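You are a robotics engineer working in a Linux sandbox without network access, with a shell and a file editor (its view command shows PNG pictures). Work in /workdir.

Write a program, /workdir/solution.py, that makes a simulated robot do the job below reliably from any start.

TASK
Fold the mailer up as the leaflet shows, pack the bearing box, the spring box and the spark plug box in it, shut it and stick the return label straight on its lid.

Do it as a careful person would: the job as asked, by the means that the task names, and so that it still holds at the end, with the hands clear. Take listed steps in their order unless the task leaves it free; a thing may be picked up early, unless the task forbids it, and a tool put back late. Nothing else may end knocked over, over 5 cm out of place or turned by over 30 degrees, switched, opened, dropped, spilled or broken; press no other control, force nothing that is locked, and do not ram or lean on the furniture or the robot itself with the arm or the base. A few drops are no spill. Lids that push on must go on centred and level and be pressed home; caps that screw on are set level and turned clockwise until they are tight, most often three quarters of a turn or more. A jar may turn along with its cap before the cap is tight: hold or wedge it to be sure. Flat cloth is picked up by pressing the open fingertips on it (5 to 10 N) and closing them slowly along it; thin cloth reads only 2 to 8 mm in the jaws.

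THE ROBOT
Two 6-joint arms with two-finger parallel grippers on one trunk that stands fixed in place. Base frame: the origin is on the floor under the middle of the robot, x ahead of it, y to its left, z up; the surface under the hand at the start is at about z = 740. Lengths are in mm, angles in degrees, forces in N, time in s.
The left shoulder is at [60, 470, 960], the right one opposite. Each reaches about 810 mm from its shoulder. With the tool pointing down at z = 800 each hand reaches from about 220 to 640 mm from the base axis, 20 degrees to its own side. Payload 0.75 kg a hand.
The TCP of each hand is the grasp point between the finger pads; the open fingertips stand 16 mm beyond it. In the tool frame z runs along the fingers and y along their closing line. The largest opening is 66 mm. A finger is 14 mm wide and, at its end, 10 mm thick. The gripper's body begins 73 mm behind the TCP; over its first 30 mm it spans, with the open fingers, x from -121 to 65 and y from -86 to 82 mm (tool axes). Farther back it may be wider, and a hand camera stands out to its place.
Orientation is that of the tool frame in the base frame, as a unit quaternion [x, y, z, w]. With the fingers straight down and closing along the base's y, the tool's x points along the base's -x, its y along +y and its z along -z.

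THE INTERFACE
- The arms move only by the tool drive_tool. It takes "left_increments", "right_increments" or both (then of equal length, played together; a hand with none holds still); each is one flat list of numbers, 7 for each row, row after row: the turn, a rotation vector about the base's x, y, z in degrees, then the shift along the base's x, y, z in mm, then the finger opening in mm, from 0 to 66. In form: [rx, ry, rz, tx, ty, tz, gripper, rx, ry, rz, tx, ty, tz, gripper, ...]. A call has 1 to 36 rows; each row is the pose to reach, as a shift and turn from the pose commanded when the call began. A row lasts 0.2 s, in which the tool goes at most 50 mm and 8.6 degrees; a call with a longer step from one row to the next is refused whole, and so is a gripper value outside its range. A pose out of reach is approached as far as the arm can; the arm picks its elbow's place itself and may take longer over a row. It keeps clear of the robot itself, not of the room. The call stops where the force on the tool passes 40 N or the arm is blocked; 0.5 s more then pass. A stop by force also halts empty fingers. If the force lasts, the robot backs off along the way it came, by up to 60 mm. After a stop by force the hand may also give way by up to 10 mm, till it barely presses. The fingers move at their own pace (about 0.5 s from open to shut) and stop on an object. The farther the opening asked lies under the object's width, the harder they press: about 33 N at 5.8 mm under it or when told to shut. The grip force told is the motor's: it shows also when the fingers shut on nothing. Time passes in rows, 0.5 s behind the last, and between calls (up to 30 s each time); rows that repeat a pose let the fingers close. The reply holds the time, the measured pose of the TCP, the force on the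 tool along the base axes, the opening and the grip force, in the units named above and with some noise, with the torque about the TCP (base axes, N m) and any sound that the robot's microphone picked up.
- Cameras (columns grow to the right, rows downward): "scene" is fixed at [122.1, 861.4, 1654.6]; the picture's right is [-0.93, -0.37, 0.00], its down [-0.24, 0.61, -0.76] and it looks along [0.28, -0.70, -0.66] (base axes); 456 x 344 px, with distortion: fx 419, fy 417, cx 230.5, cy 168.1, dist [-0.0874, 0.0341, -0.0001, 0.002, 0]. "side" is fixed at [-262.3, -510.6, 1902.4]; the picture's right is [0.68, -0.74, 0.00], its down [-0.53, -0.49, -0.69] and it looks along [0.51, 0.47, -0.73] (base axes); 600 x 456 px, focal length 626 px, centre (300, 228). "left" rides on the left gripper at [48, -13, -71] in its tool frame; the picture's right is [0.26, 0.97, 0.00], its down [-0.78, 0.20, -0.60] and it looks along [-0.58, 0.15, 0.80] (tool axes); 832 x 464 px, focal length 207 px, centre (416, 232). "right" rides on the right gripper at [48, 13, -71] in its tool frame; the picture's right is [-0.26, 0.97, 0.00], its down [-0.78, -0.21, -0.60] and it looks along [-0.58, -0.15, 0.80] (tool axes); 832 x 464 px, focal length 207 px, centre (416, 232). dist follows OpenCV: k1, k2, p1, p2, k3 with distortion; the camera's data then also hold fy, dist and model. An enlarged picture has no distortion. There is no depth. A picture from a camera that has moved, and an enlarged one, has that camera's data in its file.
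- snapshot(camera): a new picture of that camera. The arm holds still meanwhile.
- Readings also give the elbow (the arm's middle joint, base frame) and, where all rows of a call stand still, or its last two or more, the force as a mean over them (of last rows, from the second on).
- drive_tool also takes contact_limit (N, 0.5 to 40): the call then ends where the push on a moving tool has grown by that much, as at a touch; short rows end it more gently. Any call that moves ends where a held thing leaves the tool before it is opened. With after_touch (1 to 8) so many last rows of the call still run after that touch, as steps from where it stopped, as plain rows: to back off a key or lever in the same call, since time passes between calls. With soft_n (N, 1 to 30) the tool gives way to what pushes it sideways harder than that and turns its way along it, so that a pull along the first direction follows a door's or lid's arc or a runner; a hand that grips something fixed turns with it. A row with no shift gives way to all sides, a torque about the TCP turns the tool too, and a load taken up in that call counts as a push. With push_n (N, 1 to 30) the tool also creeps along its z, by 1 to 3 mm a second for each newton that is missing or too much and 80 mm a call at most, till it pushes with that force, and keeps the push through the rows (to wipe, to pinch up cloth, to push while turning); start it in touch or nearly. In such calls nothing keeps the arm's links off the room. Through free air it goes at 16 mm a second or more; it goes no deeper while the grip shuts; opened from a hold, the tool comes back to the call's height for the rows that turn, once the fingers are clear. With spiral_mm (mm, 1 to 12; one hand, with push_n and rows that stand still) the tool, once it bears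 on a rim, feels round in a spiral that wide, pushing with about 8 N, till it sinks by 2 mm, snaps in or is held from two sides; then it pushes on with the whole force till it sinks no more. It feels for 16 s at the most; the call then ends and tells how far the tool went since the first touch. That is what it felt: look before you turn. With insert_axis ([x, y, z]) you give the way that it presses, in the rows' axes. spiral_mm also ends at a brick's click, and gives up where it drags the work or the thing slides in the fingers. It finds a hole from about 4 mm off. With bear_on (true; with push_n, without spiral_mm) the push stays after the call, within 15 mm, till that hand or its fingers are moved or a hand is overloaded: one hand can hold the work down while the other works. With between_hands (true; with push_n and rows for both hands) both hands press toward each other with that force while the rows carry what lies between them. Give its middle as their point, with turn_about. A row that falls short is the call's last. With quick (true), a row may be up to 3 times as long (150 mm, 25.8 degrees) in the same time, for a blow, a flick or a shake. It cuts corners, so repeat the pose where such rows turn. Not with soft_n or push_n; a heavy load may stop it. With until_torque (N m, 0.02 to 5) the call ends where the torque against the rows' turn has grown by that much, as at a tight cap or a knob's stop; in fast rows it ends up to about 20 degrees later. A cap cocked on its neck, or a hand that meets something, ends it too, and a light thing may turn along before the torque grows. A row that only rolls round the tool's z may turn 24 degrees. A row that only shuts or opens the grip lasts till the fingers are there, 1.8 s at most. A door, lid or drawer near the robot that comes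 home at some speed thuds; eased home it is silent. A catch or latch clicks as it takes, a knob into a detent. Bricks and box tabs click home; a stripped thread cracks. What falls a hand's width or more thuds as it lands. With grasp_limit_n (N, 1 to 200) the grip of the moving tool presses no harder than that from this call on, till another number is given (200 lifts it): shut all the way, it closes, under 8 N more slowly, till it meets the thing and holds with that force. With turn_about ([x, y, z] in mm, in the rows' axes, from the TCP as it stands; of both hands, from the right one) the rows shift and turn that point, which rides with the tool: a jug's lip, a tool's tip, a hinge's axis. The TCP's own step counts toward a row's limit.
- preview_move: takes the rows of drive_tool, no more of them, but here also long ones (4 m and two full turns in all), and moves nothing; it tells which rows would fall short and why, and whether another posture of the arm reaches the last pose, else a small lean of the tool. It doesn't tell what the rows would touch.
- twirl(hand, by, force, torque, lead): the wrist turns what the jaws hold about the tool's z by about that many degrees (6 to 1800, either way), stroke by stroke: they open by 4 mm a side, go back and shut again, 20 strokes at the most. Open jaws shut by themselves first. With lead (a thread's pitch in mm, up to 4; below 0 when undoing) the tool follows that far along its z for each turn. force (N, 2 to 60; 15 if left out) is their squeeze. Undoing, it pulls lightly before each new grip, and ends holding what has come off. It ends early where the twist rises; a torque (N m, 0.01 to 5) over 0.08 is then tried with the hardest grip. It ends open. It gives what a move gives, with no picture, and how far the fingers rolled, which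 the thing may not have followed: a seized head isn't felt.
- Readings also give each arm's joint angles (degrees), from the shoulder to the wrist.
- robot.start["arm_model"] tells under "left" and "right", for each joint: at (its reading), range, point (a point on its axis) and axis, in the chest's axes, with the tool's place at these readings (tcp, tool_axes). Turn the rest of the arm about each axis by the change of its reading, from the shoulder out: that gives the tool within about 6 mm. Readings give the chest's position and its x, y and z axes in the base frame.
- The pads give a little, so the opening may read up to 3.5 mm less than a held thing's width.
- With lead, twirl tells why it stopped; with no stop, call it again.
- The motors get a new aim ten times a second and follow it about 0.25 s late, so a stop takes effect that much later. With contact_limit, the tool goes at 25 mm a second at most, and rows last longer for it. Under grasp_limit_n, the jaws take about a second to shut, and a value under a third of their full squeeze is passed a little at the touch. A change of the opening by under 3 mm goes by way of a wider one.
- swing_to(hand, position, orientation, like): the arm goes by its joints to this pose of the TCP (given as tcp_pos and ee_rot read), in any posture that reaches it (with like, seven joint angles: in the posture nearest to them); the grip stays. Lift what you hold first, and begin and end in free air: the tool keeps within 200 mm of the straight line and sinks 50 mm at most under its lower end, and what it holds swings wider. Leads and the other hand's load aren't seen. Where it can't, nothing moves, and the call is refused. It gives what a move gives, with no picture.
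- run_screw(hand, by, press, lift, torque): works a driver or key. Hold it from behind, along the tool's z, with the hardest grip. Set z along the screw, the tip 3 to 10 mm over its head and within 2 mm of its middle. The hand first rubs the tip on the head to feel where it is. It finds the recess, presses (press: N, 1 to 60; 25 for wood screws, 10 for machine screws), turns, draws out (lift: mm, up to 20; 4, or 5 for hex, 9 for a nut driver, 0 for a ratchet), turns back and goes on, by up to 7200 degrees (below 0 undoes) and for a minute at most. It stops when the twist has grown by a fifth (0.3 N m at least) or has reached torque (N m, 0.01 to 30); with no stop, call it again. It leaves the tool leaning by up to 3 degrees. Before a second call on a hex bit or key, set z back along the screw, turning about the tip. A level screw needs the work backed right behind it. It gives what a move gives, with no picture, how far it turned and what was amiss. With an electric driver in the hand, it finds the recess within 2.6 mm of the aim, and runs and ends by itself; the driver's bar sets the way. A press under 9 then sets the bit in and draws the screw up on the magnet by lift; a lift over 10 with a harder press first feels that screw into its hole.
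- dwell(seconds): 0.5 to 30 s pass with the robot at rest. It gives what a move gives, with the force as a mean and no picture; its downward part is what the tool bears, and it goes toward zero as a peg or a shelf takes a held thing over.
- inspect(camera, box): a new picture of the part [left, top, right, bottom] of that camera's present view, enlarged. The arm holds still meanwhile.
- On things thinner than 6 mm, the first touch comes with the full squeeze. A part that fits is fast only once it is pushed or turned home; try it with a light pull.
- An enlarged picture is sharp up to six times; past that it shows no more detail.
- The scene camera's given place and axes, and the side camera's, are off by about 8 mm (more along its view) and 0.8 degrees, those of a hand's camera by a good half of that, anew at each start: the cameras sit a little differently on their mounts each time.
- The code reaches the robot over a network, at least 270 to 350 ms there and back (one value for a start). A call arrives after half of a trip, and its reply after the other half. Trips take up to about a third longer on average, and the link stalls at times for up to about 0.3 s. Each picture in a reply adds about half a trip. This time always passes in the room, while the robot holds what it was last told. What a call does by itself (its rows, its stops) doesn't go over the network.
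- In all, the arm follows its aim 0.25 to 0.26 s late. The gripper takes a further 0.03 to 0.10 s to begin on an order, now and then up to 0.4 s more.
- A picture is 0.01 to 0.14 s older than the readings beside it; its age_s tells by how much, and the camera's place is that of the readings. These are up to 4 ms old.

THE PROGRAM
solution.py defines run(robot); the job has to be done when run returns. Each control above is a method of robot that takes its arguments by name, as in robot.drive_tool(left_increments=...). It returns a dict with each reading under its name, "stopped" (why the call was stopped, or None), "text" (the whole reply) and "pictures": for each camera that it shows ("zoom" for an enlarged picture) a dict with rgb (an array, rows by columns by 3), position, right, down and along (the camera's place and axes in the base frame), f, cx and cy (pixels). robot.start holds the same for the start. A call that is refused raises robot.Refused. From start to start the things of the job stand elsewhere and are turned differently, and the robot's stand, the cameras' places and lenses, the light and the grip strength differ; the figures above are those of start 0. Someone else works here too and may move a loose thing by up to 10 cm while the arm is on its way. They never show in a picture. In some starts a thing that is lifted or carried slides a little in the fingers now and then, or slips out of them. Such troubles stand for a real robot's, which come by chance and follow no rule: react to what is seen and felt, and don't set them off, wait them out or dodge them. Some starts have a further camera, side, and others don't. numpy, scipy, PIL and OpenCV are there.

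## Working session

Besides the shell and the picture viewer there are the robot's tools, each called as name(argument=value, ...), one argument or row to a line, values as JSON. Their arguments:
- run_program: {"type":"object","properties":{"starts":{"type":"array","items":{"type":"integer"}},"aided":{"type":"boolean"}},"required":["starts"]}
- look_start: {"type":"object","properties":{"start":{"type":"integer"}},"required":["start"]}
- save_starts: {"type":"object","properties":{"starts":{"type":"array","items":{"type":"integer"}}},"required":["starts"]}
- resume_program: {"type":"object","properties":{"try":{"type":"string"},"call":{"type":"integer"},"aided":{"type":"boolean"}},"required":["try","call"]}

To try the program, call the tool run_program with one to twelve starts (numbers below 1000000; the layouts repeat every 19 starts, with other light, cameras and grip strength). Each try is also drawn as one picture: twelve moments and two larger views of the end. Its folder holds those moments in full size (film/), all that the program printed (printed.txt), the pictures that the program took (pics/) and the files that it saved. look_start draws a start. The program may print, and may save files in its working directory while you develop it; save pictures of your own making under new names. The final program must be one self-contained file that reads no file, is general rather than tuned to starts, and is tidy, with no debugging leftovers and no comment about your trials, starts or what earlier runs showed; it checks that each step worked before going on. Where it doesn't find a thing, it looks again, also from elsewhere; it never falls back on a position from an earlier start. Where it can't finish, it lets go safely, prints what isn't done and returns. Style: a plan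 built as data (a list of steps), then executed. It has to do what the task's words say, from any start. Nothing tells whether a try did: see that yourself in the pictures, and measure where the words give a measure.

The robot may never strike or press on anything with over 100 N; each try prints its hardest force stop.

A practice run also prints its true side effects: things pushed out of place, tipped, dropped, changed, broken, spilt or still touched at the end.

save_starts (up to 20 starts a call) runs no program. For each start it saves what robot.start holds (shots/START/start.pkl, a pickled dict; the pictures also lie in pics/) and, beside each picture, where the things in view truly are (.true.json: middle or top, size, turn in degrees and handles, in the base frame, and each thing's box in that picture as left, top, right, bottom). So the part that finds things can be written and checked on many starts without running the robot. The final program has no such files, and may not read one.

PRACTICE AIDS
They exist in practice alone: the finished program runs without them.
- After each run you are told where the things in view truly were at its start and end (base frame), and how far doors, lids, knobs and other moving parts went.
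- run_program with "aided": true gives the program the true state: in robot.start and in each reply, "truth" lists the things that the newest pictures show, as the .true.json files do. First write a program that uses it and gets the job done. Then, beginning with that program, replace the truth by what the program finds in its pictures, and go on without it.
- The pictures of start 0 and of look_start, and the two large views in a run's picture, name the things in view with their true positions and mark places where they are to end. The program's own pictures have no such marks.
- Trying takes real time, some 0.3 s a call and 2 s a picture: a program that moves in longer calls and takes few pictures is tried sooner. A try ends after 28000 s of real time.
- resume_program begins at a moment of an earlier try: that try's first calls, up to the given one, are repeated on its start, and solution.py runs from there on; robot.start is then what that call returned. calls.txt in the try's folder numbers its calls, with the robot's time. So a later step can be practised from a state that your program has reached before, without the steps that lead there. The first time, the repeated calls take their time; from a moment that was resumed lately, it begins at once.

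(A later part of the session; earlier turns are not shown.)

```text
204 s, move the bearing box out of the way: the bearing box is out of reach
604 s, raise the front wall: stopped in row 7 (left hand): the force on the tool passed its limit at 40 N (the readings are from after the stop); the commanded pose is now the measured one
The mailer is folded, packed, shut and labelled.

start 72: the program ran to its end; ended at 1832 s after 595 calls; force stops 0; side effects: none; picture: runs/075_start72/film.png
truly, at the start (base frame, mm): mailer middle [443.0, -13.0, 741.0], turned 72.0 degrees; bearing box middle [290.0, 376.0, 749.0], turned 149.0 degrees; mailer inside top [439.0, -11.0, 743.0], turned 72.0 degrees; spring box middle [511.0, 294.0, 749.0], turned -65.0 degrees; spark plug box middle [377.0, 242.0, 751.0], turned 160.0 degrees; return label middle [596.0, -289.0, 815.0], turned -100.0 degrees; mailer right back ear middle [400.0, 133.0, 741.0], turned to 0.0 degrees (shut 90.0, open 0.0); mailer right lid wing middle [313.0, 152.0, 741.0], turned to 0.0 degrees (shut 90.0, open 0.0); mailer right inner wall middle [507.0, 181.0, 741.0], turned to 0.0 degrees (shut 90.0, open 0.0); mailer right wall top middle [496.0, 149.0, 741.0], turned to 0.0 degrees (shut 90.0, open 0.0); mailer right outer wall middle [485.0, 115.0, 741.0], turned to -0.0 degrees (shut 90.0, open 0.0); mailer left lid wing middle [241.0, -67.0, 741.0], turned to 0.0 degrees (shut 90.0, open 0.0); mailer left back ear middle [321.0, -104.0, 741.0], turned to 0.0 degrees (shut 90.0, open 0.0); mailer lid middle [277.0, 42.0, 741.0], turned to -0.0 degrees (shut 90.0, open 0.0); mailer back wall middle [359.0, 15.0, 741.0], turned to -0.0 degrees (shut 90.0, open 0.0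); mailer left outer wall middle [400.0, -141.0, 741.0], turned to -0.0 degrees (shut 90.0, open 0.0)
truly, at the end (base frame, mm): mailer middle [369.0, 20.0, 741.0], turned -93.0 degrees; bearing box middle [376.0, 66.0, 752.0], turned -3.0 degrees; mailer inside top [373.0, 20.0, 743.0], turned -93.0 degrees; spring box middle [370.0, -23.0, 752.0], turned -3.0 degrees; spark plug box middle [376.0, 17.0, 754.0], turned 177.0 degrees; return label middle [368.0, -2.0, 804.0], turned -94.0 degrees; mailer left wall top middle [374.0, 121.0, 805.0], turned to 87.7 degrees (shut 90.0, open 0.0); label feeder middle [638.0, -297.0, 777.0], turned -100.0 degrees; mailer left back ear middle [405.0, 119.0, 771.0], turned to 89.5 degrees (shut 90.0, open 0.0); mailer left outer wall middle [374.0, 124.0, 773.0], turned to 89.6 degrees (shut 90.0, open 0.0); mailer left lid wing middle [375.0, 112.0, 779.0], turned to 91.8 degrees (shut 90.0, open 0.0); mailer left inner wall middle [374.0, 117.0, 774.0], turned to 91.7 degrees (shut 90.0, open 0.0); mailer right wall top middle [365.0, -80.0, 805.0], turned to 87.6 degrees (shut 90.0, open 0.0); mailer left front ear middle [342.0, 122.0, 772.0], turned to 89.5 degrees (shut 90.0, open 0.0); mailer right back ear middle [396.0, -81.0, 771.0], turned to 89.5 degrees (shut 90.0, open 0.0); mailer right outer wall middle [365.0, -83.0, 773.0], turned to 89.6 degrees (shut 90.0, open 0.0)
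truly, parts that move: mailer right back ear turns from 90 (shut) to 0 (open) degrees: 0 at the start, -15.2 to 150.1 on the way, 89.5 at the end; mailer right lid wing turns from 90 (shut) to 0 (open) degrees: 0 at the start, -0.1 to 161.8 on the way, 95.8 at the end; mailer right inner wall turns from 90 (shut) to 0 (open) degrees: 0 at the start, 0 to 100.4 on the way, 91.8 at the end; mailer right wall top turns from 90 (shut) to 0 (open) degrees: 0 at the start, -0.2 to 99.8 on the way, 87.6 at the end; mailer right outer wall turns from 90 (shut) to 0 (open) degrees: -0 at the start, -0.1 to 90.4 on the way, 89.6 at the end; mailer left lid wing turns from 90 (shut) to 0 (open) degrees: 0 at the start, 0 to 153.7 on the way, 91.8 at the end; mailer left back ear turns from 90 (shut) to 0 (open) degrees: 0 at the start, -32.1 to 151.6 on the way, 89.5 at the end; mailer lid turns from 90 (shut) to 0 (open) degrees: -0 at the start, -3.5 to 91.4 on the way, 91.4 at the end
The mailer is folded, packed, shut and labelled.

start 73: the program ran to its end; ended at 1827 s after 589 calls; force stops 0; side effects: none; picture: runs/075_start73/film.png
truly, at the start (base frame, mm): mailer middle [350.0, -137.0, 741.0], turned -94.0 degrees; bearing box middle [463.0, 213.0, 749.0], turned 100.0 degrees; mailer inside top [354.0, -137.0, 743.0], turned -94.0 degrees; spring box middle [658.0, 266.0, 749.0], turned 122.0 degrees; spark plug box middle [308.0, 340.0, 751.0], turned -133.0 degrees; return label middle [480.0, -356.0, 815.0], turned -91.0 degrees; mailer back wall middle [438.0, -142.0, 741.0], turned to -0.0 degrees (shut 90.0, open 0.0); mailer right outer wall middle [341.0, -271.0, 741.0], turned to -0.0 degrees (shut 90.0, open 0.0);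 mailer right back ear middle [428.0, -267.0, 741.0], turned to 0.0 degrees (shut 90.0, open 0.0); mailer right wall top middle [339.0, -306.0, 741.0], turned to 0.0 degrees (shut 90.0, open 0.0); mailer front wall middle [262.0, -131.0, 741.0], turned to 0.0 degrees (shut 90.0, open 0.0); mailer left inner wall middle [363.0, 67.0, 741.0], turned to 0.0 degrees (shut 90.0, open 0.0); mailer right front ear middle [255.0, -256.0, 741.0], turned to -0.0 degrees (shut 90.0, open 0.0); mailer right inner wall middle [336.0, -340.0, 741.0], turned to 0.0 degrees (shut 90.0, open 0.0); mailer lid middle [524.0, -148.0, 741.0], turned to -0.0 degrees (shut 90.0, open 0.0); mailer right lid wing middle [517.0, -263.0, 741.0], turned to 0.0 degrees (shut 90.0, open 0.0)
truly, at the end (base frame, mm): mailer middle [377.0, 20.0, 741.0], turned -90.0 degrees; bearing box middle [385.0, 63.0, 752.0], turned 179.0 degrees; mailer inside top [381.0, 20.0, 743.0], turned -90.0 degrees; spring box middle [381.0, -27.0, 752.0], turned 179.0 degrees; return label middle [377.0, -2.0, 804.0], turned -91.0 degrees; label feeder middle [523.0, -357.0, 777.0], turned -91.0 degrees; mailer left wall top middle [377.0, 120.0, 804.0], turned to 90.7 degrees (shut 90.0, open 0.0); mailer left back ear middle [408.0, 120.0, 771.0], turned to 89.5 degrees (shut 90.0, open 0.0); mailer left outer wall middle [377.0, 123.0, 773.0], turned to 89.6 degrees (shut 90.0, open 0.0); mailer left lid wing middle [378.0, 110.0, 779.0], turned to 94.8 degrees (shut 90.0, open 0.0); mailer right wall top middle [377.0, -80.0, 804.0], turned to 92.1 degrees (shut 90.0, open 0.0); mailer left inner wall middle [377.0, 116.0, 773.0], turned to 88.7 degrees (shut 90.0, open 0.0); mailer left front ear middle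 [345.0, 120.0, 772.0], turned to 89.5 degrees (shut 90.0, open 0.0); mailer right back ear middle [407.0, -80.0, 771.0], turned to 89.5 degrees (shut 90.0, open 0.0); mailer right outer wall middle [377.0, -84.0, 773.0], turned to 89.6 degrees (shut 90.0, open 0.0); mailer right lid wing middle [377.0, -71.0, 779.0], turned to 93.8 degrees (shut 90.0, open 0.0)
truly, parts that move: mailer back wall turns from 90 (shut) to 0 (open) degrees: -0 at the start, -0 to 149.2 on the way, 91.2 at the end; mailer right outer wall turns from 90 (shut) to 0 (open) degrees: -0 at the start, -0 to 90.4 on the way, 89.6 at the end; mailer right back ear turns from 90 (shut) to 0 (open) degrees: 0 at the start, -32.5 to 150 on the way, 89.5 at the end; mailer right wall top turns from 90 (shut) to 0 (open) degrees: 0 at the start, -0.3 to 99.7 on the way, 92.1 at the end; mailer front wall turns from 90 (shut) to 0 (open) degrees: 0 at the start, 0 to 147.5 on the way, 89.1 at the end; mailer left inner wall turns from 90 (shut) to 0 (open) degrees: 0 at the start, -0.7 to 98.6 on the way, 88.7 at the end; mailer right front ear turns from 90 (shut) to 0 (open) degrees: -0 at the start, -26.4 to 152.5 on the way, 89.5 at the end; mailer right inner wall turns from 90 (shut) to 0 (open) degrees: 0 at the start, 0 to 98.8 on the way, 87.2 at the end
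The mailer is folded, packed, shut and labelled.

start 74: the program ran to its end; ended at 1824 s after 593 calls; force stops 0; side effects: none; picture: runs/075_start74/film.png
truly, at the start (base frame, mm): mailer middle [353.0, 50.0, 741.0], turned -76.0 degrees; bearing box middle [294.0, 352.0, 749.0], turned 91.0 degrees; mailer inside top [356.0, 51.0, 743.0], turned -76.0 degrees; spring box middle [507.0, 366.0, 749.0], turned 135.0 degrees; spark plug box middle [387.0, 300.0, 751.0], turned -41.0 degrees; return label middle [576.0, -278.0, 815.0], turned -108.0 degrees; mailer front wall middle [267.0, 29.0, 741.0], turned to 0.0 degrees (shut 90.0, open 0.0); mailer right front ear middle [299.0, -92.0, 741.0], turned to -0.0 degrees (shut 90.0, open 0.0); mailer right outer wall middle [385.0, -81.0, 741.0], turned to -0.0 degrees (shut 90.0, open 0.0); mailer right wall top middle [393.0, -114.0, 741.0], turned to 0.0 degrees (shut 90.0, open 0.0); mailer right inner wall middle [402.0, -148.0, 741.0], turned to 0.0 degrees (shut 90.0, open 0.0); mailer left front ear middle [238.0, 151.0, 741.0], turned to -0.0 degrees (shut 90.0, open 0.0); mailer back wall middle [438.0, 72.0, 741.0], turned to -0.0 degrees (shut 90.0, open 0.0); mailer right back ear middle [467.0, -50.0, 741.0], turned to 0.0 degrees (shut 90.0, open 0.0); mailer left outer wall middle [320.0, 181.0, 741.0], turned to -0.0 degrees (shut 90.0, open 0.0); mailer left lid wing middle [494.0, 204.0, 741.0], turned to 0.0 degrees (shut 90.0, open 0.0)
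truly, at the end (base frame, mm): mailer middle [355.0, 24.0, 741.0], turned -93.0 degrees; bearing box middle [362.0, 73.0, 752.0], turned -3.0 degrees; mailer inside top [359.0, 24.0, 743.0], turned -93.0 degrees; spring box middle [358.0, -18.0, 752.0], turned 177.0 degrees; spark plug box middle [360.0, 22.0, 754.0], turned 177.0 degrees; return label middle [352.0, 7.0, 804.0], turned -92.0 degrees; mailer left wall top middle [360.0, 124.0, 805.0], turned to 88.4 degrees (shut 90.0, open 0.0); label feeder middle [617.0, -291.0, 777.0], turned -108.0 degrees; mailer left outer wall middle [360.0, 128.0, 773.0], turned to 89.6 degrees (shut 90.0, open 0.0); mailer left inner wall middle [360.0, 121.0, 774.0], turned to 90.9 degrees (shut 90.0, open 0.0); mailer left front ear middle [328.0, 126.0, 772.0], turned to 89.5 degrees (shut 90.0, open 0.0); mailer right wall top middle [351.0, -76.0, 805.0], turned to 90.1 degrees (shut 90.0, open 0.0); mailer right back ear middle [382.0, -77.0, 771.0], turned to 89.5 degrees (shut 90.0, open 0.0); mailer right outer wall middle [351.0, -79.0, 773.0], turned to 89.6 degrees (shut 90.0, open 0.0); mailer right lid wing middle [352.0, -65.0, 779.0], turned to 95.5 degrees (shut 90.0, open 0.0); mailer right inner wall middle [351.0, -72.0, 774.0], turned to 89.3 degrees (shut 90.0, open 0.0)
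truly, parts that move: mailer front wall turns from 90 (shut) to 0 (open) degrees: 0 at the start, 0 to 147.6 on the way, 89.1 at the end; mailer right front ear turns from 90 (shut) to 0 (open) degrees: -0 at the start, -26.9 to 152.7 on the way, 89.5 at the end; mailer right outer wall turns from 90 (shut) to 0 (open) degrees: -0 at the start, -0 to 90.4 on the way, 89.6 at the end; mailer right wall top turns from 90 (shut) to 0 (open) degrees: 0 at the start, -0.2 to 99.8 on the way, 90.1 at the end; mailer right inner wall turns from 90 (shut) to 0 (open) degrees: 0 at the start, 0 to 99.9 on the way, 89.3 at the end; mailer left front ear turns from 90 (shut) to 0 (open) degrees: -0 at the start, -26.9 to 152.4 on the way, 89.5 at the end; mailer back wall turns from 90 (shut) to 0 (open) degrees: -0 at the start, -0 to 148 on the way, 91.2 at the end; mailer right back ear turns from 90 (shut) to 0 (open) degrees: 0 at the start, -27.8 to 148.5 on the way, 89.5 at the end
The mailer is folded, packed, shut and labelled.

start 75: the program ran to its end; ended at 1829 s after 610 calls; force stops 1, the hardest at 40 N; side effects: none; picture: runs/075_start75/film.png
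truly, at the start (base frame, mm): mailer middle [283.0, -32.0, 741.0], turned -73.0 degrees; bearing box middle [305.0, 370.0, 749.0], turned -114.0 degrees; mailer inside top [287.0, -31.0, 743.0], turned -73.0 degrees; spring box middle [391.0, 259.0, 749.0], turned -121.0 degrees; spark plug box middle [497.0, 241.0, 751.0], turned 178.0 degrees; return label middle [314.0, -453.0, 815.0], turned -83.0 degrees; mailer front wall middle [200.0, -58.0, 741.0], turned to 0.0 degrees (shut 90.0, open 0.0); mailer right outer wall middle [323.0, -161.0, 741.0], turned to -0.0 degrees (shut 90.0, open 0.0); mailer right front ear middle [237.0, -177.0, 741.0], turned to -0.0 degrees (shut 90.0, open 0.0); mailer back wall middle [368.0, -6.0, 741.0], turned to -0.0 degrees (shut 90.0, open 0.0); mailer right wall top middle [333.0, -194.0, 741.0], turned to 0.0 degrees (shut 90.0, open 0.0); mailer right back ear middle [403.0, -126.0, 741.0], turned to 0.0 degrees (shut 90.0, open 0.0); mailer left back ear middle [330.0, 113.0, 741.0], turned to 0.0 degrees (shut 90.0, open 0.0); mailer left inner wall middle [224.0, 163.0, 741.0], turned to 0.0 degrees (shut 90.0, open 0.0); mailer left wall top middle [234.0, 131.0, 741.0], turned to 0.0 degrees (shut 90.0, open 0.0); mailer right inner wall middle [343.0, -227.0, 741.0], turned to 0.0 degrees (shut 90.0, open 0.0)
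truly, at the end (base frame, mm): mailer middle [362.0, 17.0, 741.0], turned -94.0 degrees; bearing box middle [372.0, 61.0, 752.0], turned -5.0 degrees; mailer inside top [366.0, 17.0, 743.0], turned -94.0 degrees; spring box middle [362.0, -29.0, 752.0], turned -5.0 degrees; return label middle [314.0, -453.0, 815.0], turned -83.0 degrees; label feeder middle [357.0, -448.0, 777.0], turned -83.0 degrees; mailer left wall top middle [370.0, 117.0, 804.0], turned to 91.2 degrees (shut 90.0, open 0.0); mailer right wall top middle [355.0, -83.0, 804.0], turned to 91.5 degrees (shut 90.0, open 0.0); mailer left outer wall middle [370.0, 120.0, 773.0], turned to 89.6 degrees (shut 90.0, open 0.0); mailer left back ear middle [400.0, 114.0, 771.0], turned to 89.5 degrees (shut 90.0, open 0.0); mailer left lid wing middle [370.0, 107.0, 779.0], turned to 94.2 degrees (shut 90.0, open 0.0); mailer left inner wall middle [369.0, 113.0, 773.0], turned to 88.2 degrees (shut 90.0, open 0.0); mailer right outer wall middle [354.0, -86.0, 773.0], turned to 89.6 degrees (shut 90.0, open 0.0); mailer right lid wing middle [356.0, -73.0, 779.0], turned to 95.5 degrees (shut 90.0, open 0.0); mailer right inner wall middle [355.0, -79.0, 773.0], turned to 87.9 degrees (shut 90.0, open 0.0); mailer right front ear middle [323.0, -81.0, 772.0], turned to 89.5 degrees (shut 90.0, open 0.0)
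truly, parts that move: mailer front wall turns from 90 (shut) to 0 (open) degrees: 0 at the start, 0 to 148.2 on the way, 89.1 at the end; mailer right outer wall turns from 90 (shut) to 0 (open) degrees: -0 at the start, -0 to 90.4 on the way, 89.6 at the end; mailer right front ear turns from 90 (shut) to 0 (open) degrees: -0 at the start, -27.8 to 152.4 on the way, 89.5 at the end; mailer back wall turns from 90 (shut) to 0 (open) degrees: -0 at the start, -0 to 148.7 on the way, 91.2 at the end; mailer right wall top turns from 90 (shut) to 0 (open) degrees: 0 at the start, -0.3 to 99.5 on the way, 91.5 at the end; mailer right back ear turns from 90 (shut) to 0 (open) degrees: 0 at the start, -30 to 149.5 on the way, 89.5 at the end; mailer left back ear turns from 90 (shut) to 0 (open) degrees: 0 at the start, -30 to 155.9 on the way, 89.5 at the end; mailer left inner wall turns from 90 (shut) to 0 (open) degrees: 0 at the start, 0 to 99.3 on the way, 88.2 at the end
243 s, lay the blank square: stopped in row 12 (right hand): the force on the tool passed its limit at 40 N (the readings are from after the stop); the commanded pose is now the measured one
1728 s, stick the label on: the label is not where it was
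1759 s, stick the label on: the label is not where it was
1790 s, stick the label on: the label is not where it was
1820 s, stick the label on: the label is not where it was
Could not stick the label on: the label is not where it was.
Not done:
- stick the label on
- press the label down

start 88: the program ran to its end; ended at 1825 s after 577 calls; force stops 0; side effects: none; picture: runs/075_start88/film.png
truly, at the start (base frame, mm): mailer middle [317.0, 3.0, 741.0], turned -93.0 degrees; bearing box middle [303.0, 391.0, 749.0], turned -157.0 degrees; mailer inside top [321.0, 3.0, 743.0], turned -93.0 degrees; spring box middle [585.0, 172.0, 749.0], turned 45.0 degrees; spark plug box middle [491.0, 305.0, 751.0], turned 15.0 degrees; return label middle [517.0, -401.0, 815.0], turned -120.0 degrees; mailer right outer wall middle [312.0, -132.0, 741.0], turned to -0.0 degrees (shut 90.0, open 0.0); mailer right back ear middle [399.0, -126.0, 741.0], turned to 0.0 degrees (shut 90.0, open 0.0); mailer right wall top middle [310.0, -167.0, 741.0], turned to 0.0 degrees (shut 90.0, open 0.0); mailer right inner wall middle [309.0, -201.0, 741.0], turned to 0.0 degrees (shut 90.0, open 0.0); mailer right front ear middle [225.0, -118.0, 741.0], turned to -0.0 degrees (shut 90.0, open 0.0); mailer back wall middle [406.0, -1.0, 741.0], turned to -0.0 degrees (shut 90.0, open 0.0); mailer front wall middle [230.0, 7.0, 741.0], turned to -0.0 degrees (shut 90.0, open 0.0); mailer left inner wall middle [326.0, 207.0, 741.0], turned to 0.0 degrees (shut 90.0, open 0.0); mailer right lid wing middle [487.0, -120.0, 741.0], turned to 0.0 degrees (shut 90.0, open 0.0); mailer left wall top middle [325.0, 173.0, 741.0], turned to 0.0 degrees (shut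 90.0, open 0.0)
truly, at the end (base frame, mm): mailer middle [365.0, 15.0, 741.0], turned -90.0 degrees; bearing box middle [369.0, 60.0, 752.0], turned 0.0 degrees; mailer inside top [369.0, 15.0, 743.0], turned -90.0 degrees; spring box middle [372.0, -31.0, 752.0], turned 0.0 degrees; spark plug box middle [367.0, 10.0, 754.0], turned -180.0 degrees; return label middle [364.0, -6.0, 804.0], turned -90.0 degrees; label feeder middle [555.0, -422.0, 777.0], turned -120.0 degrees; mailer left wall top middle [365.0, 115.0, 804.0], turned to 91.2 degrees (shut 90.0, open 0.0); mailer left back ear middle [396.0, 115.0, 771.0], turned to 89.5 degrees (shut 90.0, open 0.0); mailer left outer wall middle [365.0, 118.0, 773.0], turned to 89.6 degrees (shut 90.0, open 0.0); mailer left lid wing middle [367.0, 105.0, 779.0], turned to 93.8 degrees (shut 90.0, open 0.0); mailer right wall top middle [364.0, -86.0, 804.0], turned to 90.8 degrees (shut 90.0, open 0.0); mailer left inner wall middle [365.0, 111.0, 773.0], turned to 88.1 degrees (shut 90.0, open 0.0); mailer left front ear middle [333.0, 115.0, 772.0], turned to 89.5 degrees (shut 90.0, open 0.0); mailer right back ear middle [395.0, -86.0, 771.0], turned to 89.5 degrees (shut 90.0, open 0.0); mailer right outer wall middle [364.0, -89.0, 773.0], turned to 89.6 degrees (shut 90.0, open 0.0)
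truly, parts that move: mailer right outer wall turns from 90 (shut) to 0 (open) degrees: -0 at the start, -0 to 90.5 on the way, 89.6 at the end; mailer right back ear turns from 90 (shut) to 0 (open) degrees: 0 at the start, -17.5 to 151.6 on the way, 89.5 at the end; mailer right wall top turns from 90 (shut) to 0 (open) degrees: 0 at the start, -0.3 to 98.6 on the way, 90.8 at the end; mailer right inner wall turns from 90 (shut) to 0 (open) degrees: 0 at the start, 0 to 98.7 on the way, 88.5 at the end; mailer right front ear turns from 90 (shut) to 0 (open) degrees: -0 at the start, -26.9 to 152.4 on the way, 89.5 at the end; mailer back wall turns from 90 (shut) to 0 (open) degrees: -0 at the start, -0 to 144 on the way, 90.8 at the end; mailer front wall turns from 90 (shut) to 0 (open) degrees: -0 at the start, -0 to 147.6 on the way, 89.1 at the end; mailer left inner wall turns from 90 (shut) to 0 (open) degrees: 0 at the start, 0 to 99.4 on the way, 88.1 at the end
The mailer is folded, packed, shut and labelled.

start 89: the program ran to its end; ended at 1798 s after 565 calls; force stops 0; side effects: none; picture: runs/075_start89/film.png
truly, at the start (base frame, mm): mailer middle [329.0, 16.0, 741.0], turned -89.0 degrees; bearing box middle [504.0, 439.0, 749.0], turned 165.0 degrees; mailer inside top [333.0, 16.0, 743.0], turned -89.0 degrees; spring box middle [468.0, 248.0, 749.0], turned -161.0 degrees; spark plug box middle [594.0, 366.0, 751.0], turned -113.0 degrees; return label middle [452.0, -255.0, 815.0], turned -103.0 degrees; mailer front wall middle [241.0, 14.0, 741.0], turned to 0.0 degrees (shut 90.0, open 0.0); mailer right front ear middle [245.0, -111.0, 741.0], turned to -0.0 degrees (shut 90.0, open 0.0); mailer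 right outer wall middle [332.0, -119.0, 741.0], turned to -0.0 degrees (shut 90.0, open 0.0); mailer right wall top middle [333.0, -154.0, 741.0], turned to 0.0 degrees (shut 90.0, open 0.0); mailer back wall middle [417.0, 18.0, 741.0], turned to -0.0 degrees (shut 90.0, open 0.0); mailer right back ear middle [418.0, -107.0, 741.0], turned to 0.0 degrees (shut 90.0, open 0.0); mailer right inner wall middle [334.0, -188.0, 741.0], turned to 0.0 degrees (shut 90.0, open 0.0); mailer left inner wall middle [324.0, 220.0, 741.0], turned to 0.0 degrees (shut 90.0, open 0.0); mailer left wall top middle [324.0, 185.0, 741.0], turned to 0.0 degrees (shut 90.0, open 0.0); mailer left front ear middle [239.0, 138.0, 741.0], turned to -0.0 degrees (shut 90.0, open 0.0)
truly, at the end (base frame, mm): mailer middle [367.0, 72.0, 741.0], turned -91.0 degrees; bearing box middle [369.0, 115.0, 752.0], turned 89.0 degrees; mailer inside top [371.0, 72.0, 743.0], turned -91.0 degrees; spring box middle [369.0, 26.0, 752.0], turned 178.0 degrees; spark plug box middle [371.0, 65.0, 754.0], turned 180.0 degrees; return label middle [366.0, 52.0, 804.0], turned -90.0 degrees; label feeder middle [494.0, -265.0, 777.0], turned -104.0 degrees; mailer left wall top middle [368.0, 172.0, 805.0], turned to 90.3 degrees (shut 90.0, open 0.0); mailer left back ear middle [401.0, 171.0, 773.0], turned to 89.5 degrees (shut 90.0, open 0.0); mailer left lid wing middle [373.0, 162.0, 779.0], turned to 94.4 degrees (shut 90.0, open 0.0); mailer left outer wall middle [368.0, 175.0, 773.0], turned to 89.6 degrees (shut 90.0, open 0.0); mailer left inner wall middle [368.0, 168.0, 773.0], turned to 89.1 degrees (shut 90.0, open 0.0); mailer left front ear middle [337.0, 172.0, 772.0], turned to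 89.5 degrees (shut 90.0, open 0.0); mailer lid middle [371.0, 72.0, 802.0], turned to 95.0 degrees (shut 90.0, open 0.0); mailer back wall middle [425.0, 71.0, 773.0], turned to 87.3 degrees (shut 90.0, open 0.0); mailer right wall top middle [366.0, -29.0, 804.0], turned to 90.7 degrees (shut 90.0, open 0.0)
truly, parts that move: mailer front wall turns from 90 (shut) to 0 (open) degrees: 0 at the start, 0 to 147.3 on the way, 90.3 at the end; mailer right front ear turns from 90 (shut) to 0 (open) degrees: -0 at the start, -25.8 to 152.5 on the way, 89.5 at the end; mailer right outer wall turns from 90 (shut) to 0 (open) degrees: -0 at the start, -0 to 90.5 on the way, 89.6 at the end; mailer right wall top turns from 90 (shut) to 0 (open) degrees: 0 at the start, -0.3 to 98.8 on the way, 90.7 at the end; mailer back wall turns from 90 (shut) to 0 (open) degrees: -0 at the start, -0 to 146 on the way, 87.3 at the end; mailer right back ear turns from 90 (shut) to 0 (open) degrees: 0 at the start, -22.9 to 153 on the way, 89.5 at the end; mailer right inner wall turns from 90 (shut) to 0 (open) degrees: 0 at the start, 0 to 100.3 on the way, 88.6 at the end; mailer left inner wall turns from 90 (shut) to 0 (open) degrees: 0 at the start, 0 to 100.3 on the way, 89.1 at the end
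The mailer is folded, packed, shut and labelled.

start 91: the program ran to its end; ended at 1874 s after 595 calls; force stops 0; side effects: none; picture: runs/075_start91/film.png
truly, at the start (base frame, mm): mailer middle [443.0, -13.0, 741.0], turned 72.0 degrees; bearing box middle [290.0, 376.0, 749.0], turned 149.0 degrees; mailer inside top [439.0, -11.0, 743.0], turned 72.0 degrees; spring box middle [511.0, 294.0, 749.0], turned -65.0 degrees; spark plug box middle [377.0, 242.0, 751.0], turned 160.0 degrees; return label middle [596.0, -289.0, 815.0], turned -100.0 degrees; mailer left lid wing middle [241.0, -67.0, 741.0], turned to 0.0 degrees (shut 90.0, open 0.0); mailer left back ear middle [321.0, -104.0, 741.0], turned to 0.0 degrees (shut 90.0, open 0.0); mailer right inner wall middle [507.0, 181.0, 741.0], turned to 0.0 degrees (shut 90.0, open 0.0); mailer lid middle [277.0, 42.0, 741.0], turned to -0.0 degrees (shut 90.0, open 0.0); mailer back wall middle [359.0, 15.0, 741.0], turned to -0.0 degrees (shut 90.0, open 0.0); mailer left outer wall middle [400.0, -141.0, 741.0], turned to -0.0 degrees (shut 90.0, open 0.0); mailer right wall top middle [496.0, 149.0, 741.0], turned to 0.0 degrees (shut 90.0, open 0.0); mailer left wall top middle [389.0, -174.0, 741.0], turned to 0.0 degrees (shut 90.0, open 0.0); mailer right back ear middle [400.0, 133.0, 741.0], turned to 0.0 degrees (shut 90.0, open 0.0); mailer left inner wall middle [379.0, -207.0, 741.0], turned to 0.0 degrees (shut 90.0, open 0.0)
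truly, at the end (base frame, mm): mailer middle [363.0, 21.0, 741.0], turned -91.0 degrees; bearing box middle [372.0, 62.0, 752.0], turned -2.0 degrees; mailer inside top [367.0, 21.0, 743.0], turned -91.0 degrees; spring box middle [367.0, -23.0, 752.0], turned -2.0 degrees; return label middle [361.0, 2.0, 804.0], turned -93.0 degrees; mailer left wall top middle [366.0, 121.0, 805.0], turned to 88.3 degrees (shut 90.0, open 0.0); label feeder middle [638.0, -297.0, 777.0], turned -100.0 degrees; mailer left back ear middle [397.0, 121.0, 771.0], turned to 89.5 degrees (shut 90.0, open 0.0); mailer left outer wall middle [366.0, 125.0, 773.0], turned to 89.6 degrees (shut 90.0, open 0.0); mailer left lid wing middle [367.0, 113.0, 779.0], turned to 91.0 degrees (shut 90.0, open 0.0); mailer left inner wall middle [366.0, 118.0, 774.0], turned to 91.1 degrees (shut 90.0, open 0.0); mailer right wall top middle [361.0, -79.0, 805.0], turned to 88.3 degrees (shut 90.0, open 0.0); mailer left front ear middle [334.0, 122.0, 772.0], turned to 89.5 degrees (shut 90.0, open 0.0); mailer right back ear middle [392.0, -80.0, 771.0], turned to 89.5 degrees (shut 90.0, open 0.0); mailer right outer wall middle [361.0, -82.0, 773.0], turned to 89.6 degrees (shut 90.0, open 0.0); mailer right lid wing middle [362.0, -69.0, 779.0], turned to 94.4 degrees (shut 90.0, open 0.0)
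truly, parts that move: mailer left lid wing turns from 90 (shut) to 0 (open) degrees: 0 at the start, 0 to 152.4 on the way, 91 at the end; mailer left back ear turns from 90 (shut) to 0 (open) degrees: 0 at the start, -36.5 to 151.8 on the way, 89.5 at the end; mailer right inner wall turns from 90 (shut) to 0 (open) degrees: 0 at the start, 0 to 99.6 on the way, 91 at the end; mailer lid turns from 90 (shut) to 0 (open) degrees: -0 at the start, -2.8 to 91.4 on the way, 91.3 at the end; mailer back wall turns from 90 (shut) to 0 (open) degrees: -0 at the start, -0 to 150.2 on the way, 91.1 at the end; mailer left outer wall turns from 90 (shut) to 0 (open) degrees: -0 at the start, -0 to 90.4 on the way, 89.6 at the end; mailer right wall top turns from 90 (shut) to 0 (open) degrees: 0 at the start, -0.3 to 99.9 on the way, 88.3 at the end; mailer left wall top turns from 90 (shut) to 0 (open) degrees: 0 at the start, 0 to 99.9 on the way, 88.3 at the end
The mailer is folded, packed, shut and labelled.

start 93: the program ran to its end; ended at 1910 s after 622 calls; force stops 0; side effects: none; picture: runs/075_start93/film.png
truly, at the start (base frame, mm): mailer middle [353.0, 51.0, 741.0], turned -76.0 degrees; bearing box middle [294.0, 352.0, 749.0], turned 91.0 degrees; mailer inside top [356.0, 51.0, 743.0], turned -76.0 degrees; spring box middle [506.0, 366.0, 749.0], turned 135.0 degrees; spark plug box middle [387.0, 300.0, 751.0], turned -41.0 degrees; return label middle [576.0, -278.0, 815.0], turned -108.0 degrees; mailer front wall middle [267.0, 29.0, 741.0], turned to 0.0 degrees (shut 90.0, open 0.0); mailer right front ear middle [299.0, -92.0, 741.0], turned to -0.0 degrees (shut 90.0, open 0.0); mailer left inner wall middle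 [303.0, 249.0, 741.0], turned to 0.0 degrees (shut 90.0, open 0.0); mailer right outer wall middle [385.0, -81.0, 741.0], turned to -0.0 degrees (shut 90.0, open 0.0); mailer left back ear middle [406.0, 193.0, 741.0], turned to 0.0 degrees (shut 90.0, open 0.0); mailer left wall top middle [312.0, 215.0, 741.0], turned to 0.0 degrees (shut 90.0, open 0.0); mailer right wall top middle [393.0, -114.0, 741.0], turned to 0.0 degrees (shut 90.0, open 0.0); mailer left lid wing middle [494.0, 205.0, 741.0], turned to 0.0 degrees (shut 90.0, open 0.0); mailer left outer wall middle [320.0, 182.0, 741.0], turned to -0.0 degrees (shut 90.0, open 0.0); mailer right inner wall middle [402.0, -148.0, 741.0], turned to 0.0 degrees (shut 90.0, open 0.0)
truly, at the end (base frame, mm): mailer middle [360.0, 23.0, 741.0], turned -92.0 degrees; bearing box middle [359.0, 67.0, 752.0], turned 178.0 degrees; mailer inside top [364.0, 23.0, 743.0], turned -92.0 degrees; spring box middle [363.0, -23.0, 752.0], turned 178.0 degrees; spark plug box middle [363.0, 18.0, 754.0], turned 178.0 degrees; return label middle [360.0, -2.0, 804.0], turned -89.0 degrees; mailer left wall top middle [363.0, 123.0, 805.0], turned to 86.9 degrees (shut 90.0, open 0.0); label feeder middle [617.0, -291.0, 777.0], turned -108.0 degrees; mailer left back ear middle [393.0, 123.0, 771.0], turned to 89.5 degrees (shut 90.0, open 0.0); mailer left outer wall middle [363.0, 127.0, 773.0], turned to 89.6 degrees (shut 90.0, open 0.0); mailer left lid wing middle [363.0, 115.0, 779.0], turned to 90.0 degrees (shut 90.0, open 0.0); mailer left inner wall middle [362.0, 120.0, 774.0], turned to 92.4 degrees (shut 90.0, open 0.0); mailer right wall top middle [357.0, -77.0, 804.0], turned to 91.2 degrees (shut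 90.0, open 0.0); mailer left front ear middle [331.0, 124.0, 772.0], turned to 89.5 degrees (shut 90.0, open 0.0); mailer right back ear middle [388.0, -78.0, 771.0], turned to 89.5 degrees (shut 90.0, open 0.0); mailer right outer wall middle [357.0, -80.0, 773.0], turned to 89.6 degrees (shut 90.0, open 0.0)
truly, parts that move: mailer front wall turns from 90 (shut) to 0 (open) degrees: 0 at the start, 0 to 147.4 on the way, 89.1 at the end; mailer right front ear turns from 90 (shut) to 0 (open) degrees: -0 at the start, -26.1 to 153 on the way, 89.5 at the end; mailer left inner wall turns from 90 (shut) to 0 (open) degrees: 0 at the start, 0 to 100.1 on the way, 92.4 at the end; mailer right outer wall turns from 90 (shut) to 0 (open) degrees: -0 at the start, -0 to 90.4 on the way, 89.6 at the end; mailer left back ear turns from 90 (shut) to 0 (open) degrees: 0 at the start, -30.6 to 148.8 on the way, 89.5 at the end; mailer left wall top turns from 90 (shut) to 0 (open) degrees: 0 at the start, -0.1 to 99.9 on the way, 86.9 at the end; mailer right wall top turns from 90 (shut) to 0 (open) degrees: 0 at the start, -0.3 to 99.8 on the way, 91.2 at the end; mailer left lid wing turns from 90 (shut) to 0 (open) degrees: 0 at the start, 0 to 150.8 on the way, 90 at the end
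1185 s, pack the bearing box: stopped in row 19 (left hand): the held thing left the tool; the commanded pose is now the measured one
1252 s, pack the bearing box: stopped in row 5 (left hand): the held thing left the tool; the commanded pose is now the measured one
The mailer is folded, packed, shut and labelled.

start 94: the program ran to its end; ended at 1865 s after 600 calls; force stops 0; side effects: none; picture: runs/075_start94/film.png
truly, at the start (base frame, mm): mailer middle [283.0, -32.0, 741.0], turned -73.0 degrees; bearing box middle [305.0, 370.0, 749.0], turned -114.0 degrees; mailer inside top [287.0, -31.0, 743.0], turned -73.0 degrees; spring box middle [391.0, 259.0, 749.0], turned -121.0 degrees; spark plug box middle [497.0, 241.0, 751.0], turned 178.0 degrees; return label middle [314.0, -453.0, 815.0], turned -83.0 degrees; mailer left lid wing middle [417.0, 130.0, 741.0], turned to 0.0 degrees (shut 90.0, open 0.0); mailer left back ear middle [330.0, 113.0, 741.0], turned to 0.0 degrees (shut 90.0, open 0.0); mailer right back ear middle [403.0, -126.0, 741.0], turned to 0.0 degrees (shut 90.0, open 0.0); mailer right outer wall middle [323.0, -161.0, 741.0], turned to -0.0 degrees (shut 90.0, open 0.0); mailer back wall middle [368.0, -6.0, 741.0], turned to -0.0 degrees (shut 90.0, open 0.0); mailer right wall top middle [333.0, -194.0, 741.0], turned to 0.0 degrees (shut 90.0, open 0.0); mailer left inner wall middle [224.0, 163.0, 741.0], turned to 0.0 degrees (shut 90.0, open 0.0); mailer left wall top middle [234.0, 131.0, 741.0], turned to 0.0 degrees (shut 90.0, open 0.0); mailer left outer wall middle [244.0, 97.0, 741.0], turned to -0.0 degrees (shut 90.0, open 0.0); mailer right front ear middle [237.0, -177.0, 741.0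], turned to -0.0 degrees (shut 90.0, open 0.0)
truly, at the end (base frame, mm): mailer middle [364.0, 19.0, 741.0], turned -93.0 degrees; bearing box middle [371.0, 64.0, 752.0], turned -4.0 degrees; mailer inside top [368.0, 19.0, 743.0], turned -93.0 degrees; spring box middle [367.0, -28.0, 752.0], turned -5.0 degrees; spark plug box middle [370.0, 14.0, 754.0], turned -3.0 degrees; return label middle [360.0, -2.0, 804.0], turned -92.0 degrees; label feeder middle [357.0, -448.0, 777.0], turned -83.0 degrees; mailer left wall top middle [370.0, 119.0, 805.0], turned to 89.6 degrees (shut 90.0, open 0.0); mailer left back ear middle [401.0, 117.0, 771.0], turned to 89.5 degrees (shut 90.0, open 0.0); mailer left outer wall middle [370.0, 122.0, 773.0], turned to 89.6 degrees (shut 90.0, open 0.0); mailer left lid wing middle [371.0, 109.0, 779.0], turned to 93.9 degrees (shut 90.0, open 0.0); mailer right wall top middle [359.0, -81.0, 805.0], turned to 90.2 degrees (shut 90.0, open 0.0); mailer left inner wall middle [370.0, 115.0, 774.0], turned to 89.8 degrees (shut 90.0, open 0.0); mailer right outer wall middle [358.0, -85.0, 773.0], turned to 89.6 degrees (shut 90.0, open 0.0); mailer right inner wall middle [359.0, -77.0, 774.0], turned to 89.2 degrees (shut 90.0, open 0.0); mailer right lid wing middle [361.0, -70.0, 779.0], turned to 98.3 degrees (shut 90.0, open 0.0)
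truly, parts that move: mailer left lid wing turns from 90 (shut) to 0 (open) degrees: 0 at the start, 0 to 157.2 on the way, 93.9 at the end; mailer left back ear turns from 90 (shut) to 0 (open) degrees: 0 at the start, -28.2 to 155.9 on the way, 89.5 at the end; mailer right back ear turns from 90 (shut) to 0 (open) degrees: 0 at the start, -28.2 to 152.8 on the way, 89.5 at the end; mailer right outer wall turns from 90 (shut) to 0 (open) degrees: -0 at the start, -0 to 90.5 on the way, 89.6 at the end; mailer back wall turns from 90 (shut) to 0 (open) degrees: -0 at the start, -0 to 148.2 on the way, 90.7 at the end; mailer right wall top turns from 90 (shut) to 0 (open) degrees: 0 at the start, -0.3 to 98.1 on the way, 90.2 at the end; mailer left inner wall turns from 90 (shut) to 0 (open) degrees: 0 at the start, 0 to 100 on the way, 89.8 at the end; mailer left wall top turns from 90 (shut) to 0 (open) degrees: 0 at the start, -0.2 to 99.2 on the way, 89.6 at the end
The mailer is folded, packed, shut and labelled.
```

```bash
cd /workdir
cat s/f_label.py; ls runs/075_start75; ls runs/075_start75/pics | tail -40
```

```text
# ---------------------------------------------------------------- the label

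LID_TOP, JAW_SLOPE, HOVER = 65.0, 21.0, 45.0


class Labelling(Shutting):
    """Poses on the label are in its frame: y from the free end, which is gripped, toward the end on the feeder."""

    label_grip = None

    def label_key(self, shift=(0, 0, 0), grip=0, back=0, **how):
        askew, camera = self.label_grip
        body = polar(askew - 90, JAW_SLOPE)
        return Key(vec(min(askew * 0.4, 16), -27, 0) + shift + body * back, aim(body, polar(askew) * camera), grip, **how)

    def label_spot(self):
        return self.mailer.moved(20, z=LID_TOP)

    def label_room(self, grip):
        """How much room the right arm has to peel and lay the label with this grip."""
        self.label_grip, room = grip, [15]
        keys = [self.label_key(Z * 30, back=60), self.label_key(), self.label_key(Z * 90)]
        for place in self.label, self.label_spot().moved(z=10):
            p, R = place.out(keys[0].p), place.R @ keys[0].R
            room += [max((self.m.arms['right'].ease(place, keys, q) for q in postures('right', p - R[:, 2] * TIP, R)), default=-1)]
            room += [distance(place.out(key.p) + gripper_points(26) @ R.T, [PLATFORM]) - 10 for key in keys]
        return min(room) - abs(grip[0] - 30) / 20 - (grip[1] > 0)

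    def sight_label(self, views, place, body=LABEL, slack=25):
        """Shift and turn of the label from this place, or None if the pictures do not show it there."""
        x, y, z = place.out(body).mean(0)
        rough, score = search(views, 'paper', z, [body], [grown(body, 15)], ((x - slack, x + slack), (y - slack, y + slack)),
                              place.yaw + np.arange(-slack, slack + 1, 3), 2)
        found, seen = measure(views, 'paper', body, rough.moved(z=place.origin[2] - TABLE))
        return vec(*place.into(found.origin)[:2], wrap(found.yaw - place.yaw)) if score > 0.3 and seen > 0.3 else None

    def from_above(self):
        x, y, _ = self.label_spot().origin
        return self.shoot_from(left=(x, y, LID_TOP + 235, -90, (x, y)))

    def peel_label(self):
        self.find_label(self.overview()[1:])
        self.label_grip = max(itertools.product(range(0, 76, 5), (-1, 1)), key=self.label_room)
        key = self.label_key
        self.go(self.label, right=[key((0, 0, 30), 66, 60, swing=True)])
        miss = self.sight_label(self.shoot('right'), self.label)
        if miss is None or abs(miss).max() > 12:
            raise Failed('the label is not where it was')
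        self.go(self.label, right=[key((0, 0, 0), 26, 30), key((0, -3, 0), 26, rows=4), key(rows=5), key(rows=2)])
        self.go(self.label, True, right=[key((0, 0, 8), rows=3), key((0, 3, 25), rows=5), key((0, 8, 50), rows=6), key((0, 5, 90), rows=6)])
        self.loads['right'] = 'label'

    def aim_label(self):
        """Hold the label over the lid and see how it sits in the jaws; tells the frame that will put it on its spot.

        Gripped aslant, the label turns and creeps a little as it flattens out.
        """
        key, spot = self.label_key, self.label_spot().moved(y=-2, yaw=2)
        pivot, axis = key().p, polar(self.label_grip[0])
        hanging = (LABEL - pivot) @ turn(-axis * JAW_SLOPE).T + pivot
        self.go(spot, True, right=[key((0, 0, 90), swing=True), key((0, 0, HOVER))])
        aimed = spot
        for _ in range(3):
            miss = self.sight_label(self.from_above(), spot.moved(z=HOVER), hanging, 40)
            if miss is None:
                del self.loads['right']
                raise Failed('the label is not between the jaws')
            if abs(miss[:2]).max() < 4 and abs(miss[2]) < 1.3:
                break
            aimed = aimed.moved(yaw=-miss[2]).moved(*-miss[:2])
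            self.go(aimed, True, right=[key((0, 0, HOVER), rows=4)])
        return aimed

    def lay_label(self):
        """The right hand lowers the label; the left pins its far end while the right slips off."""
        key, spot, aimed = self.label_key, self.label_spot(), self.aim_label()
        self.go(spot, True, left=[Key((-60, 10, 70), aim(lean(-30, 0), -X), 0, swing=True)])
        self.go(aimed, True, right=[key((0, 3, 28), rows=3), key((0, 1, 12), rows=6)])
        self.go(spot, left=[Key((0, 22, 20)), Key((0, 22, 2), rows=3), Key(push=-Z * 15, rows=5)])
        self.go(aimed, right=[key((0, 1, 16), 10, rows=3), key((0, 1, 16), 10, 10, rows=5), key((0, 1, 8), 10, 32, rows=6),
                              key((0, 1, 8), 10, 70, rows=6), key((0, 0, 80), 10, 70)])
        self.go(spot, left=[Key(rows=3), Key((0, 22, 15)), Key((-60, 10, 60))])
        self.label_on_lid()
        del self.loads['right']

    def stick_label(self):
        if self.sight_label(self.views, self.label_spot()) is None or self.loads:
            if not self.loads:
                self.peel_label()
            self.lay_label()

    def label_on_lid(self):
        miss = self.sight_label(self.from_above(), self.label_spot())
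        if miss is None:
            raise Failed('the label is not on the lid')
        return miss

    def press_label(self):
        """Dab the label down all over, press the lid home once more, and see that the label lies straight."""
        R, keys = aim(lean(-15, 0), -X), []
        for y, x in [*itertools.product((30, 15, 0, -15, -30), (0, -24, 24)), (-44, -20)]:
            keys += [Key((x, y, 14), R), Key((x, y, 2), rows=2), Key(push=-Z * 7, rows=2), Key(push=-Z * 7, rows=1), Key((x, y, 14), rows=2)]
        self.go(self.label_spot().moved(*self.label_on_lid()), left=[Key((0, 30, 60), R, 0, swing=True), *keys, Key((-30, 0, 70))])
        askew = self.label_on_lid()[2]
        if abs(askew) > 5:
            raise Failed(f'the label lies {abs(askew):.0f} degrees askew')
calls.txt
film
film.png
pics
printed.txt
solution.py
625_left.json
625_left.png
626_right.json
626_right.png
629_left.json
629_left.png
630_right.json
630_right.png
633_right.json
633_right.png
637_left.json
637_left.png
638_right.json
638_right.png
641_left.json
641_left.png
642_right.json
642_right.png
646_right.json
646_right.png
650_left.json
650_left.png
651_right.json
651_right.png
654_left.json
654_left.png
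655_right.json
655_right.png
658_right.json
658_right.png
662_left.json
662_left.png
663_right.json
663_right.png
666_left.json
666_left.png
667_right.json
667_right.png
670_right.json
670_right.png
```

```bash
cd /workdir; cat s/g_job.py; cat w/pp.py; cat w/ends.py
```

```text
# ---------------------------------------------------------------- the plan

class Step:
    """what: in words; action, details: the method and its arguments; hold: how the mailer is held meanwhile;
    bends: the angles that it should leave hinges at; least: the angles that show it is done;
    slack: how much less will do after two tries; locks: those hinges then stay as they are; tries: how often to try.
    """

    def __init__(self, what, action, *details, hold=None, bends=None, least=None, slack=0, locks=False, tries=4):
        self.what, self.action, self.details, self.hold = what, action, details, hold
        self.bends, self.least, self.slack, self.locks, self.tries = bends or {}, least or {}, slack, locks, tries


def ear_steps(hand):
    hold, front, back = (OTHER[hand], 'clamp'), f'{hand} front ear', f'{hand} back ear'
    return [Step(f'fold the {front} in', Job.fold_ear, hand, 'front', hold=hold, bends={front: 91}, least={front: 68}),
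            Step(f'fold the {back} in', Job.fold_ear, hand, 'back', hold=hold, bends={back: 93, front: 86, 'back': 75},
                 least={back: 68}),
            Step(f'set the {front} square again', Job.fold_ear, hand, 'front', 104, 1, hold=hold, bends={front: 91},
                 least={front: 85}, slack=8)]


def side_steps(hand):
    hold, outer, inner = (OTHER[hand], 'clamp'), f'{hand} outer', f'{hand} inner'
    square = dict.fromkeys([outer, inner, f'{hand} front ear', f'{hand} back ear'], 90)
    return [Step('stand the back wall upright', Job.nudge_back_wall, hand, hold=hold, bends={'back': 87},
                 least={'back': 83}, slack=5),
            Step(f'lift the {hand} side flap', Job.nick, hand, SIDE_FLAP[hand], 4, 52, hold=hold, bends={inner: 8}, least={inner: 3.5}),
            Step(f'raise the {hand} side', Job.raise_side, hand, hold=hold, bends={outer: 48, inner: 14}, least={outer: 32}),
            Step(f'roll the {hand} side over and lock it', Job.roll_side, hand, hold=hold, bends=square,
                 least={outer: 82, inner: 80}, locks=True)]


def make_plan():
    by_right, by_left = ('right', 'press', (0, -6), (14, 0), (-1, 0, 0)), ('left', 'press', (15, 15), (-16, 4), (1, 0, 0))
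    by_flap, by_wall = ('right', 'press', (214, 0), (9, 0), (-1, 0, 0)), ('right', 'steady')
    return [
        Step('look round', Job.survey),
        *(Step(f'move the {name} out of the way', Job.make_room, name) for name in BOXES),
        Step('lay the blank square', Job.slide, 'back', tries=10),
        Step('lift the lid end', Job.nick, 'left', LID_FLAP, 3.8, 40, hold=by_right, bends={'back': 5}, least={'back': 2}),
        Step('raise the back wall', Job.lift, 'left', LID_FLAP, 68, 12, 2.2, 12, hold=by_right,
             bends={'back': 30, 'lid': 0}, least={'back': 24}),
        Step('turn the blank', Job.slide, 'front', tries=6),
        Step('lift the front edge', Job.nick, 'right', FRONT_FLAP, 2.7, 36, hold=by_left, bends={'front': 9}, least={'front': 5}),
        Step('raise the front wall', Job.lift, 'right', FRONT_FLAP, 100, 9, 2.5, 0.5, hold=by_left,
             bends={'front': 53}, least={'front': 32}),
        Step('fold the back wall up', Job.set_back_wall, hold=by_flap,
             bends={'back': 87, 'lid': 0, 'left back ear': -12, 'right back ear': -12}, least={'back': 84}, slack=6),
        Step('fold the front wall up', Job.set_front_wall, hold=by_flap,
             bends={'front': 87, 'left front ear': -9, 'right front ear': -9}, least={'front': 74}),
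        Step('lay the tray square', Job.carry, 'ears', hold=('right', 'clamp')),
        *ear_steps('right'),
        Step('bring the tray to the middle', Job.carry, 'tray', hold=('left', 'clamp')),
        *ear_steps('left'), *side_steps('left'), *side_steps('right'),
        *(Step(f'pack the {name}', Job.pack, name) for name in BOXES),
        Step('fold the right wing in', Job.fold_wing, 'right', hold=('left', 'clamp', 32, 12),
             bends={'right wing': 92, 'lid': 2}, least={'right wing': 78}),
        Step('fold the left wing in', Job.fold_wing, 'left', hold=('right', 'clamp', 28, 8),
             bends={'left wing': 92, 'lid': 2}, least={'left wing': 78}),
        Step('crease the tuck', Job.crease_tuck, hold=by_wall, bends={'tuck': 50, 'lid': 3}, least={'tuck': 32}),
        Step('shut the lid', Job.shut, hold=by_wall, bends={'lid': 92, 'tuck': 90}, least={'lid': 84}),
        Step('stick the label on', Job.stick_label),
        Step('press the label down', Job.press_label, tries=2),
    ]


class Job(Labelling):
    """Carries out the steps: each is checked, and tried again if it has not worked."""

    def reached(self, step):
        done = all(self.angles[hinge] >= least - step.slack * (self.tries > 1) for hinge, least in step.least.items())
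        if done and step.locks:
            self.locked.update(step.bends)
        return done

    def withdraw(self, hand):
        """Back a hand away from whatever it touches."""
        p, R = self.m.arms[hand].tips()
        grip = min(66, max(self.m.opening(hand), 0) + 12)
        for way in (-R[:, 2] * 80 + Z * 10, Z * 80, -R[:, 2] * 30):
            try:
                return self.go(WORLD, **{hand: [Key(grip=grip, rows=3), Key(p + way, rows=6)]})
            except Failed:
                pass

    def stand_back(self):
        """Set down a box, and take the hands off the mailer."""
        if 'left' in self.loads:
            self.put_back()
        for hand in self.free_hands():
            if self.m.arms[hand].tips()[0][2] < TABLE + 200:
                self.withdraw(hand)
        self.let_go()

    def attempt(self, step, after_trouble):
        if after_trouble:
            self.stand_back()
        if self.errors and step.action is not Job.survey:
            if after_trouble:
                self.look(step.bends, step.bends)
            if step.least and self.reached(step):
                return True
            self.secure(step.hold)
        step.action(self, *step.details)
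        if step.least:
            self.look(step.bends, step.least)
        return self.reached(step)

    def perform(self, step):
        trouble = None
        for self.tries in range(step.tries):
            try:
                if self.attempt(step, bool(trouble)):
                    return
                trouble = None
            except (Failed, self.m.robot.Refused) as why:
                trouble = why
            print(f'{self.m.reply["time"]:.0f} s, {step.what}: {trouble or "it does not stay"}')
        raise Failed(trouble or 'it does not stay')

    def finish(self):
        for _ in range(3):
            try:
                self.stand_back()
                return self.go(WORLD, **{hand: [gaze(hand, 400, 330, 420, 180, (480, 250))] for hand in self.free_hands()})
            except (Failed, self.m.robot.Refused) as why:
                print(f'clear the hands: {why}')


def run(robot):
    job, plan = Job(Motion(robot)), make_plan()
    for i, step in enumerate(plan):
        try:
            job.perform(step)
        except Failed as why:
            print(f'Could not {step.what}: {why}.', 'Not done:', *(f'- {rest.what}' for rest in plan[i:]), sep='\n')
            break
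    else:
        print('The mailer is folded, packed, shut and labelled.')
    job.finish()
# pp.py run cols scale t0 t1 : program's own pictures between two times
import cv2,glob,sys,numpy as np
run,cols,sc,t0,t1=sys.argv[1],int(sys.argv[2]),*map(float,sys.argv[3:6]); ims=[]
T=[float(l.split()[1]) for l in open(f'/workdir/runs/{run}/calls.txt') if 'snapshot' in l]
P=sorted(glob.glob(f'/workdir/runs/{run}/pics/*.png'),key=lambda f:int(f.split('/')[-1].split('_')[0]))[-len(T):]
for t,f in zip(T,P):
    if t0<=t<=t1:
        im=cv2.resize(cv2.imread(f)[0:400,176:656],None,fx=sc,fy=sc,interpolation=cv2.INTER_CUBIC); cv2.putText(im,f"{t:.0f}s "+f.split('/')[-1][:-4],(4,20),0,.6,(0,255,0),2); ims.append(im)
while len(ims)%cols: ims.append(ims[0]*0)
cv2.imwrite('/tmp/a.png',np.vstack([np.hstack(ims[i:i+cols]) for i in range(0,len(ims),cols)]))
import cv2,glob,sys,numpy as np
ims=[]
for d in sorted(glob.glob(f'/workdir/runs/{sys.argv[1]}_*'),key=lambda d:int(d.split('start')[1])):
    P=sorted(glob.glob(d+'/pics/*.png'),key=lambda f:int(f.split('/')[-1].split('_')[0]))
    top=cv2.imread(P[-1])[130:330,316:516]; R=[p for p in P if 'right' in p][-1]; side=cv2.imread(R)[60:260,316:516]
    im=cv2.resize(np.hstack([top,side]),None,fx=1.3,fy=1.3,interpolation=cv2.INTER_CUBIC); cv2.putText(im,d.split('start')[1],(4,20),0,.7,(0,255,0),2); ims.append(im)
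while len(ims)%3: ims.append(ims[0]*0)
cv2.imwrite('/tmp/a.png',np.vstack([np.hstack(ims[i:i+3]) for i in range(0,len(ims),3)]))
```

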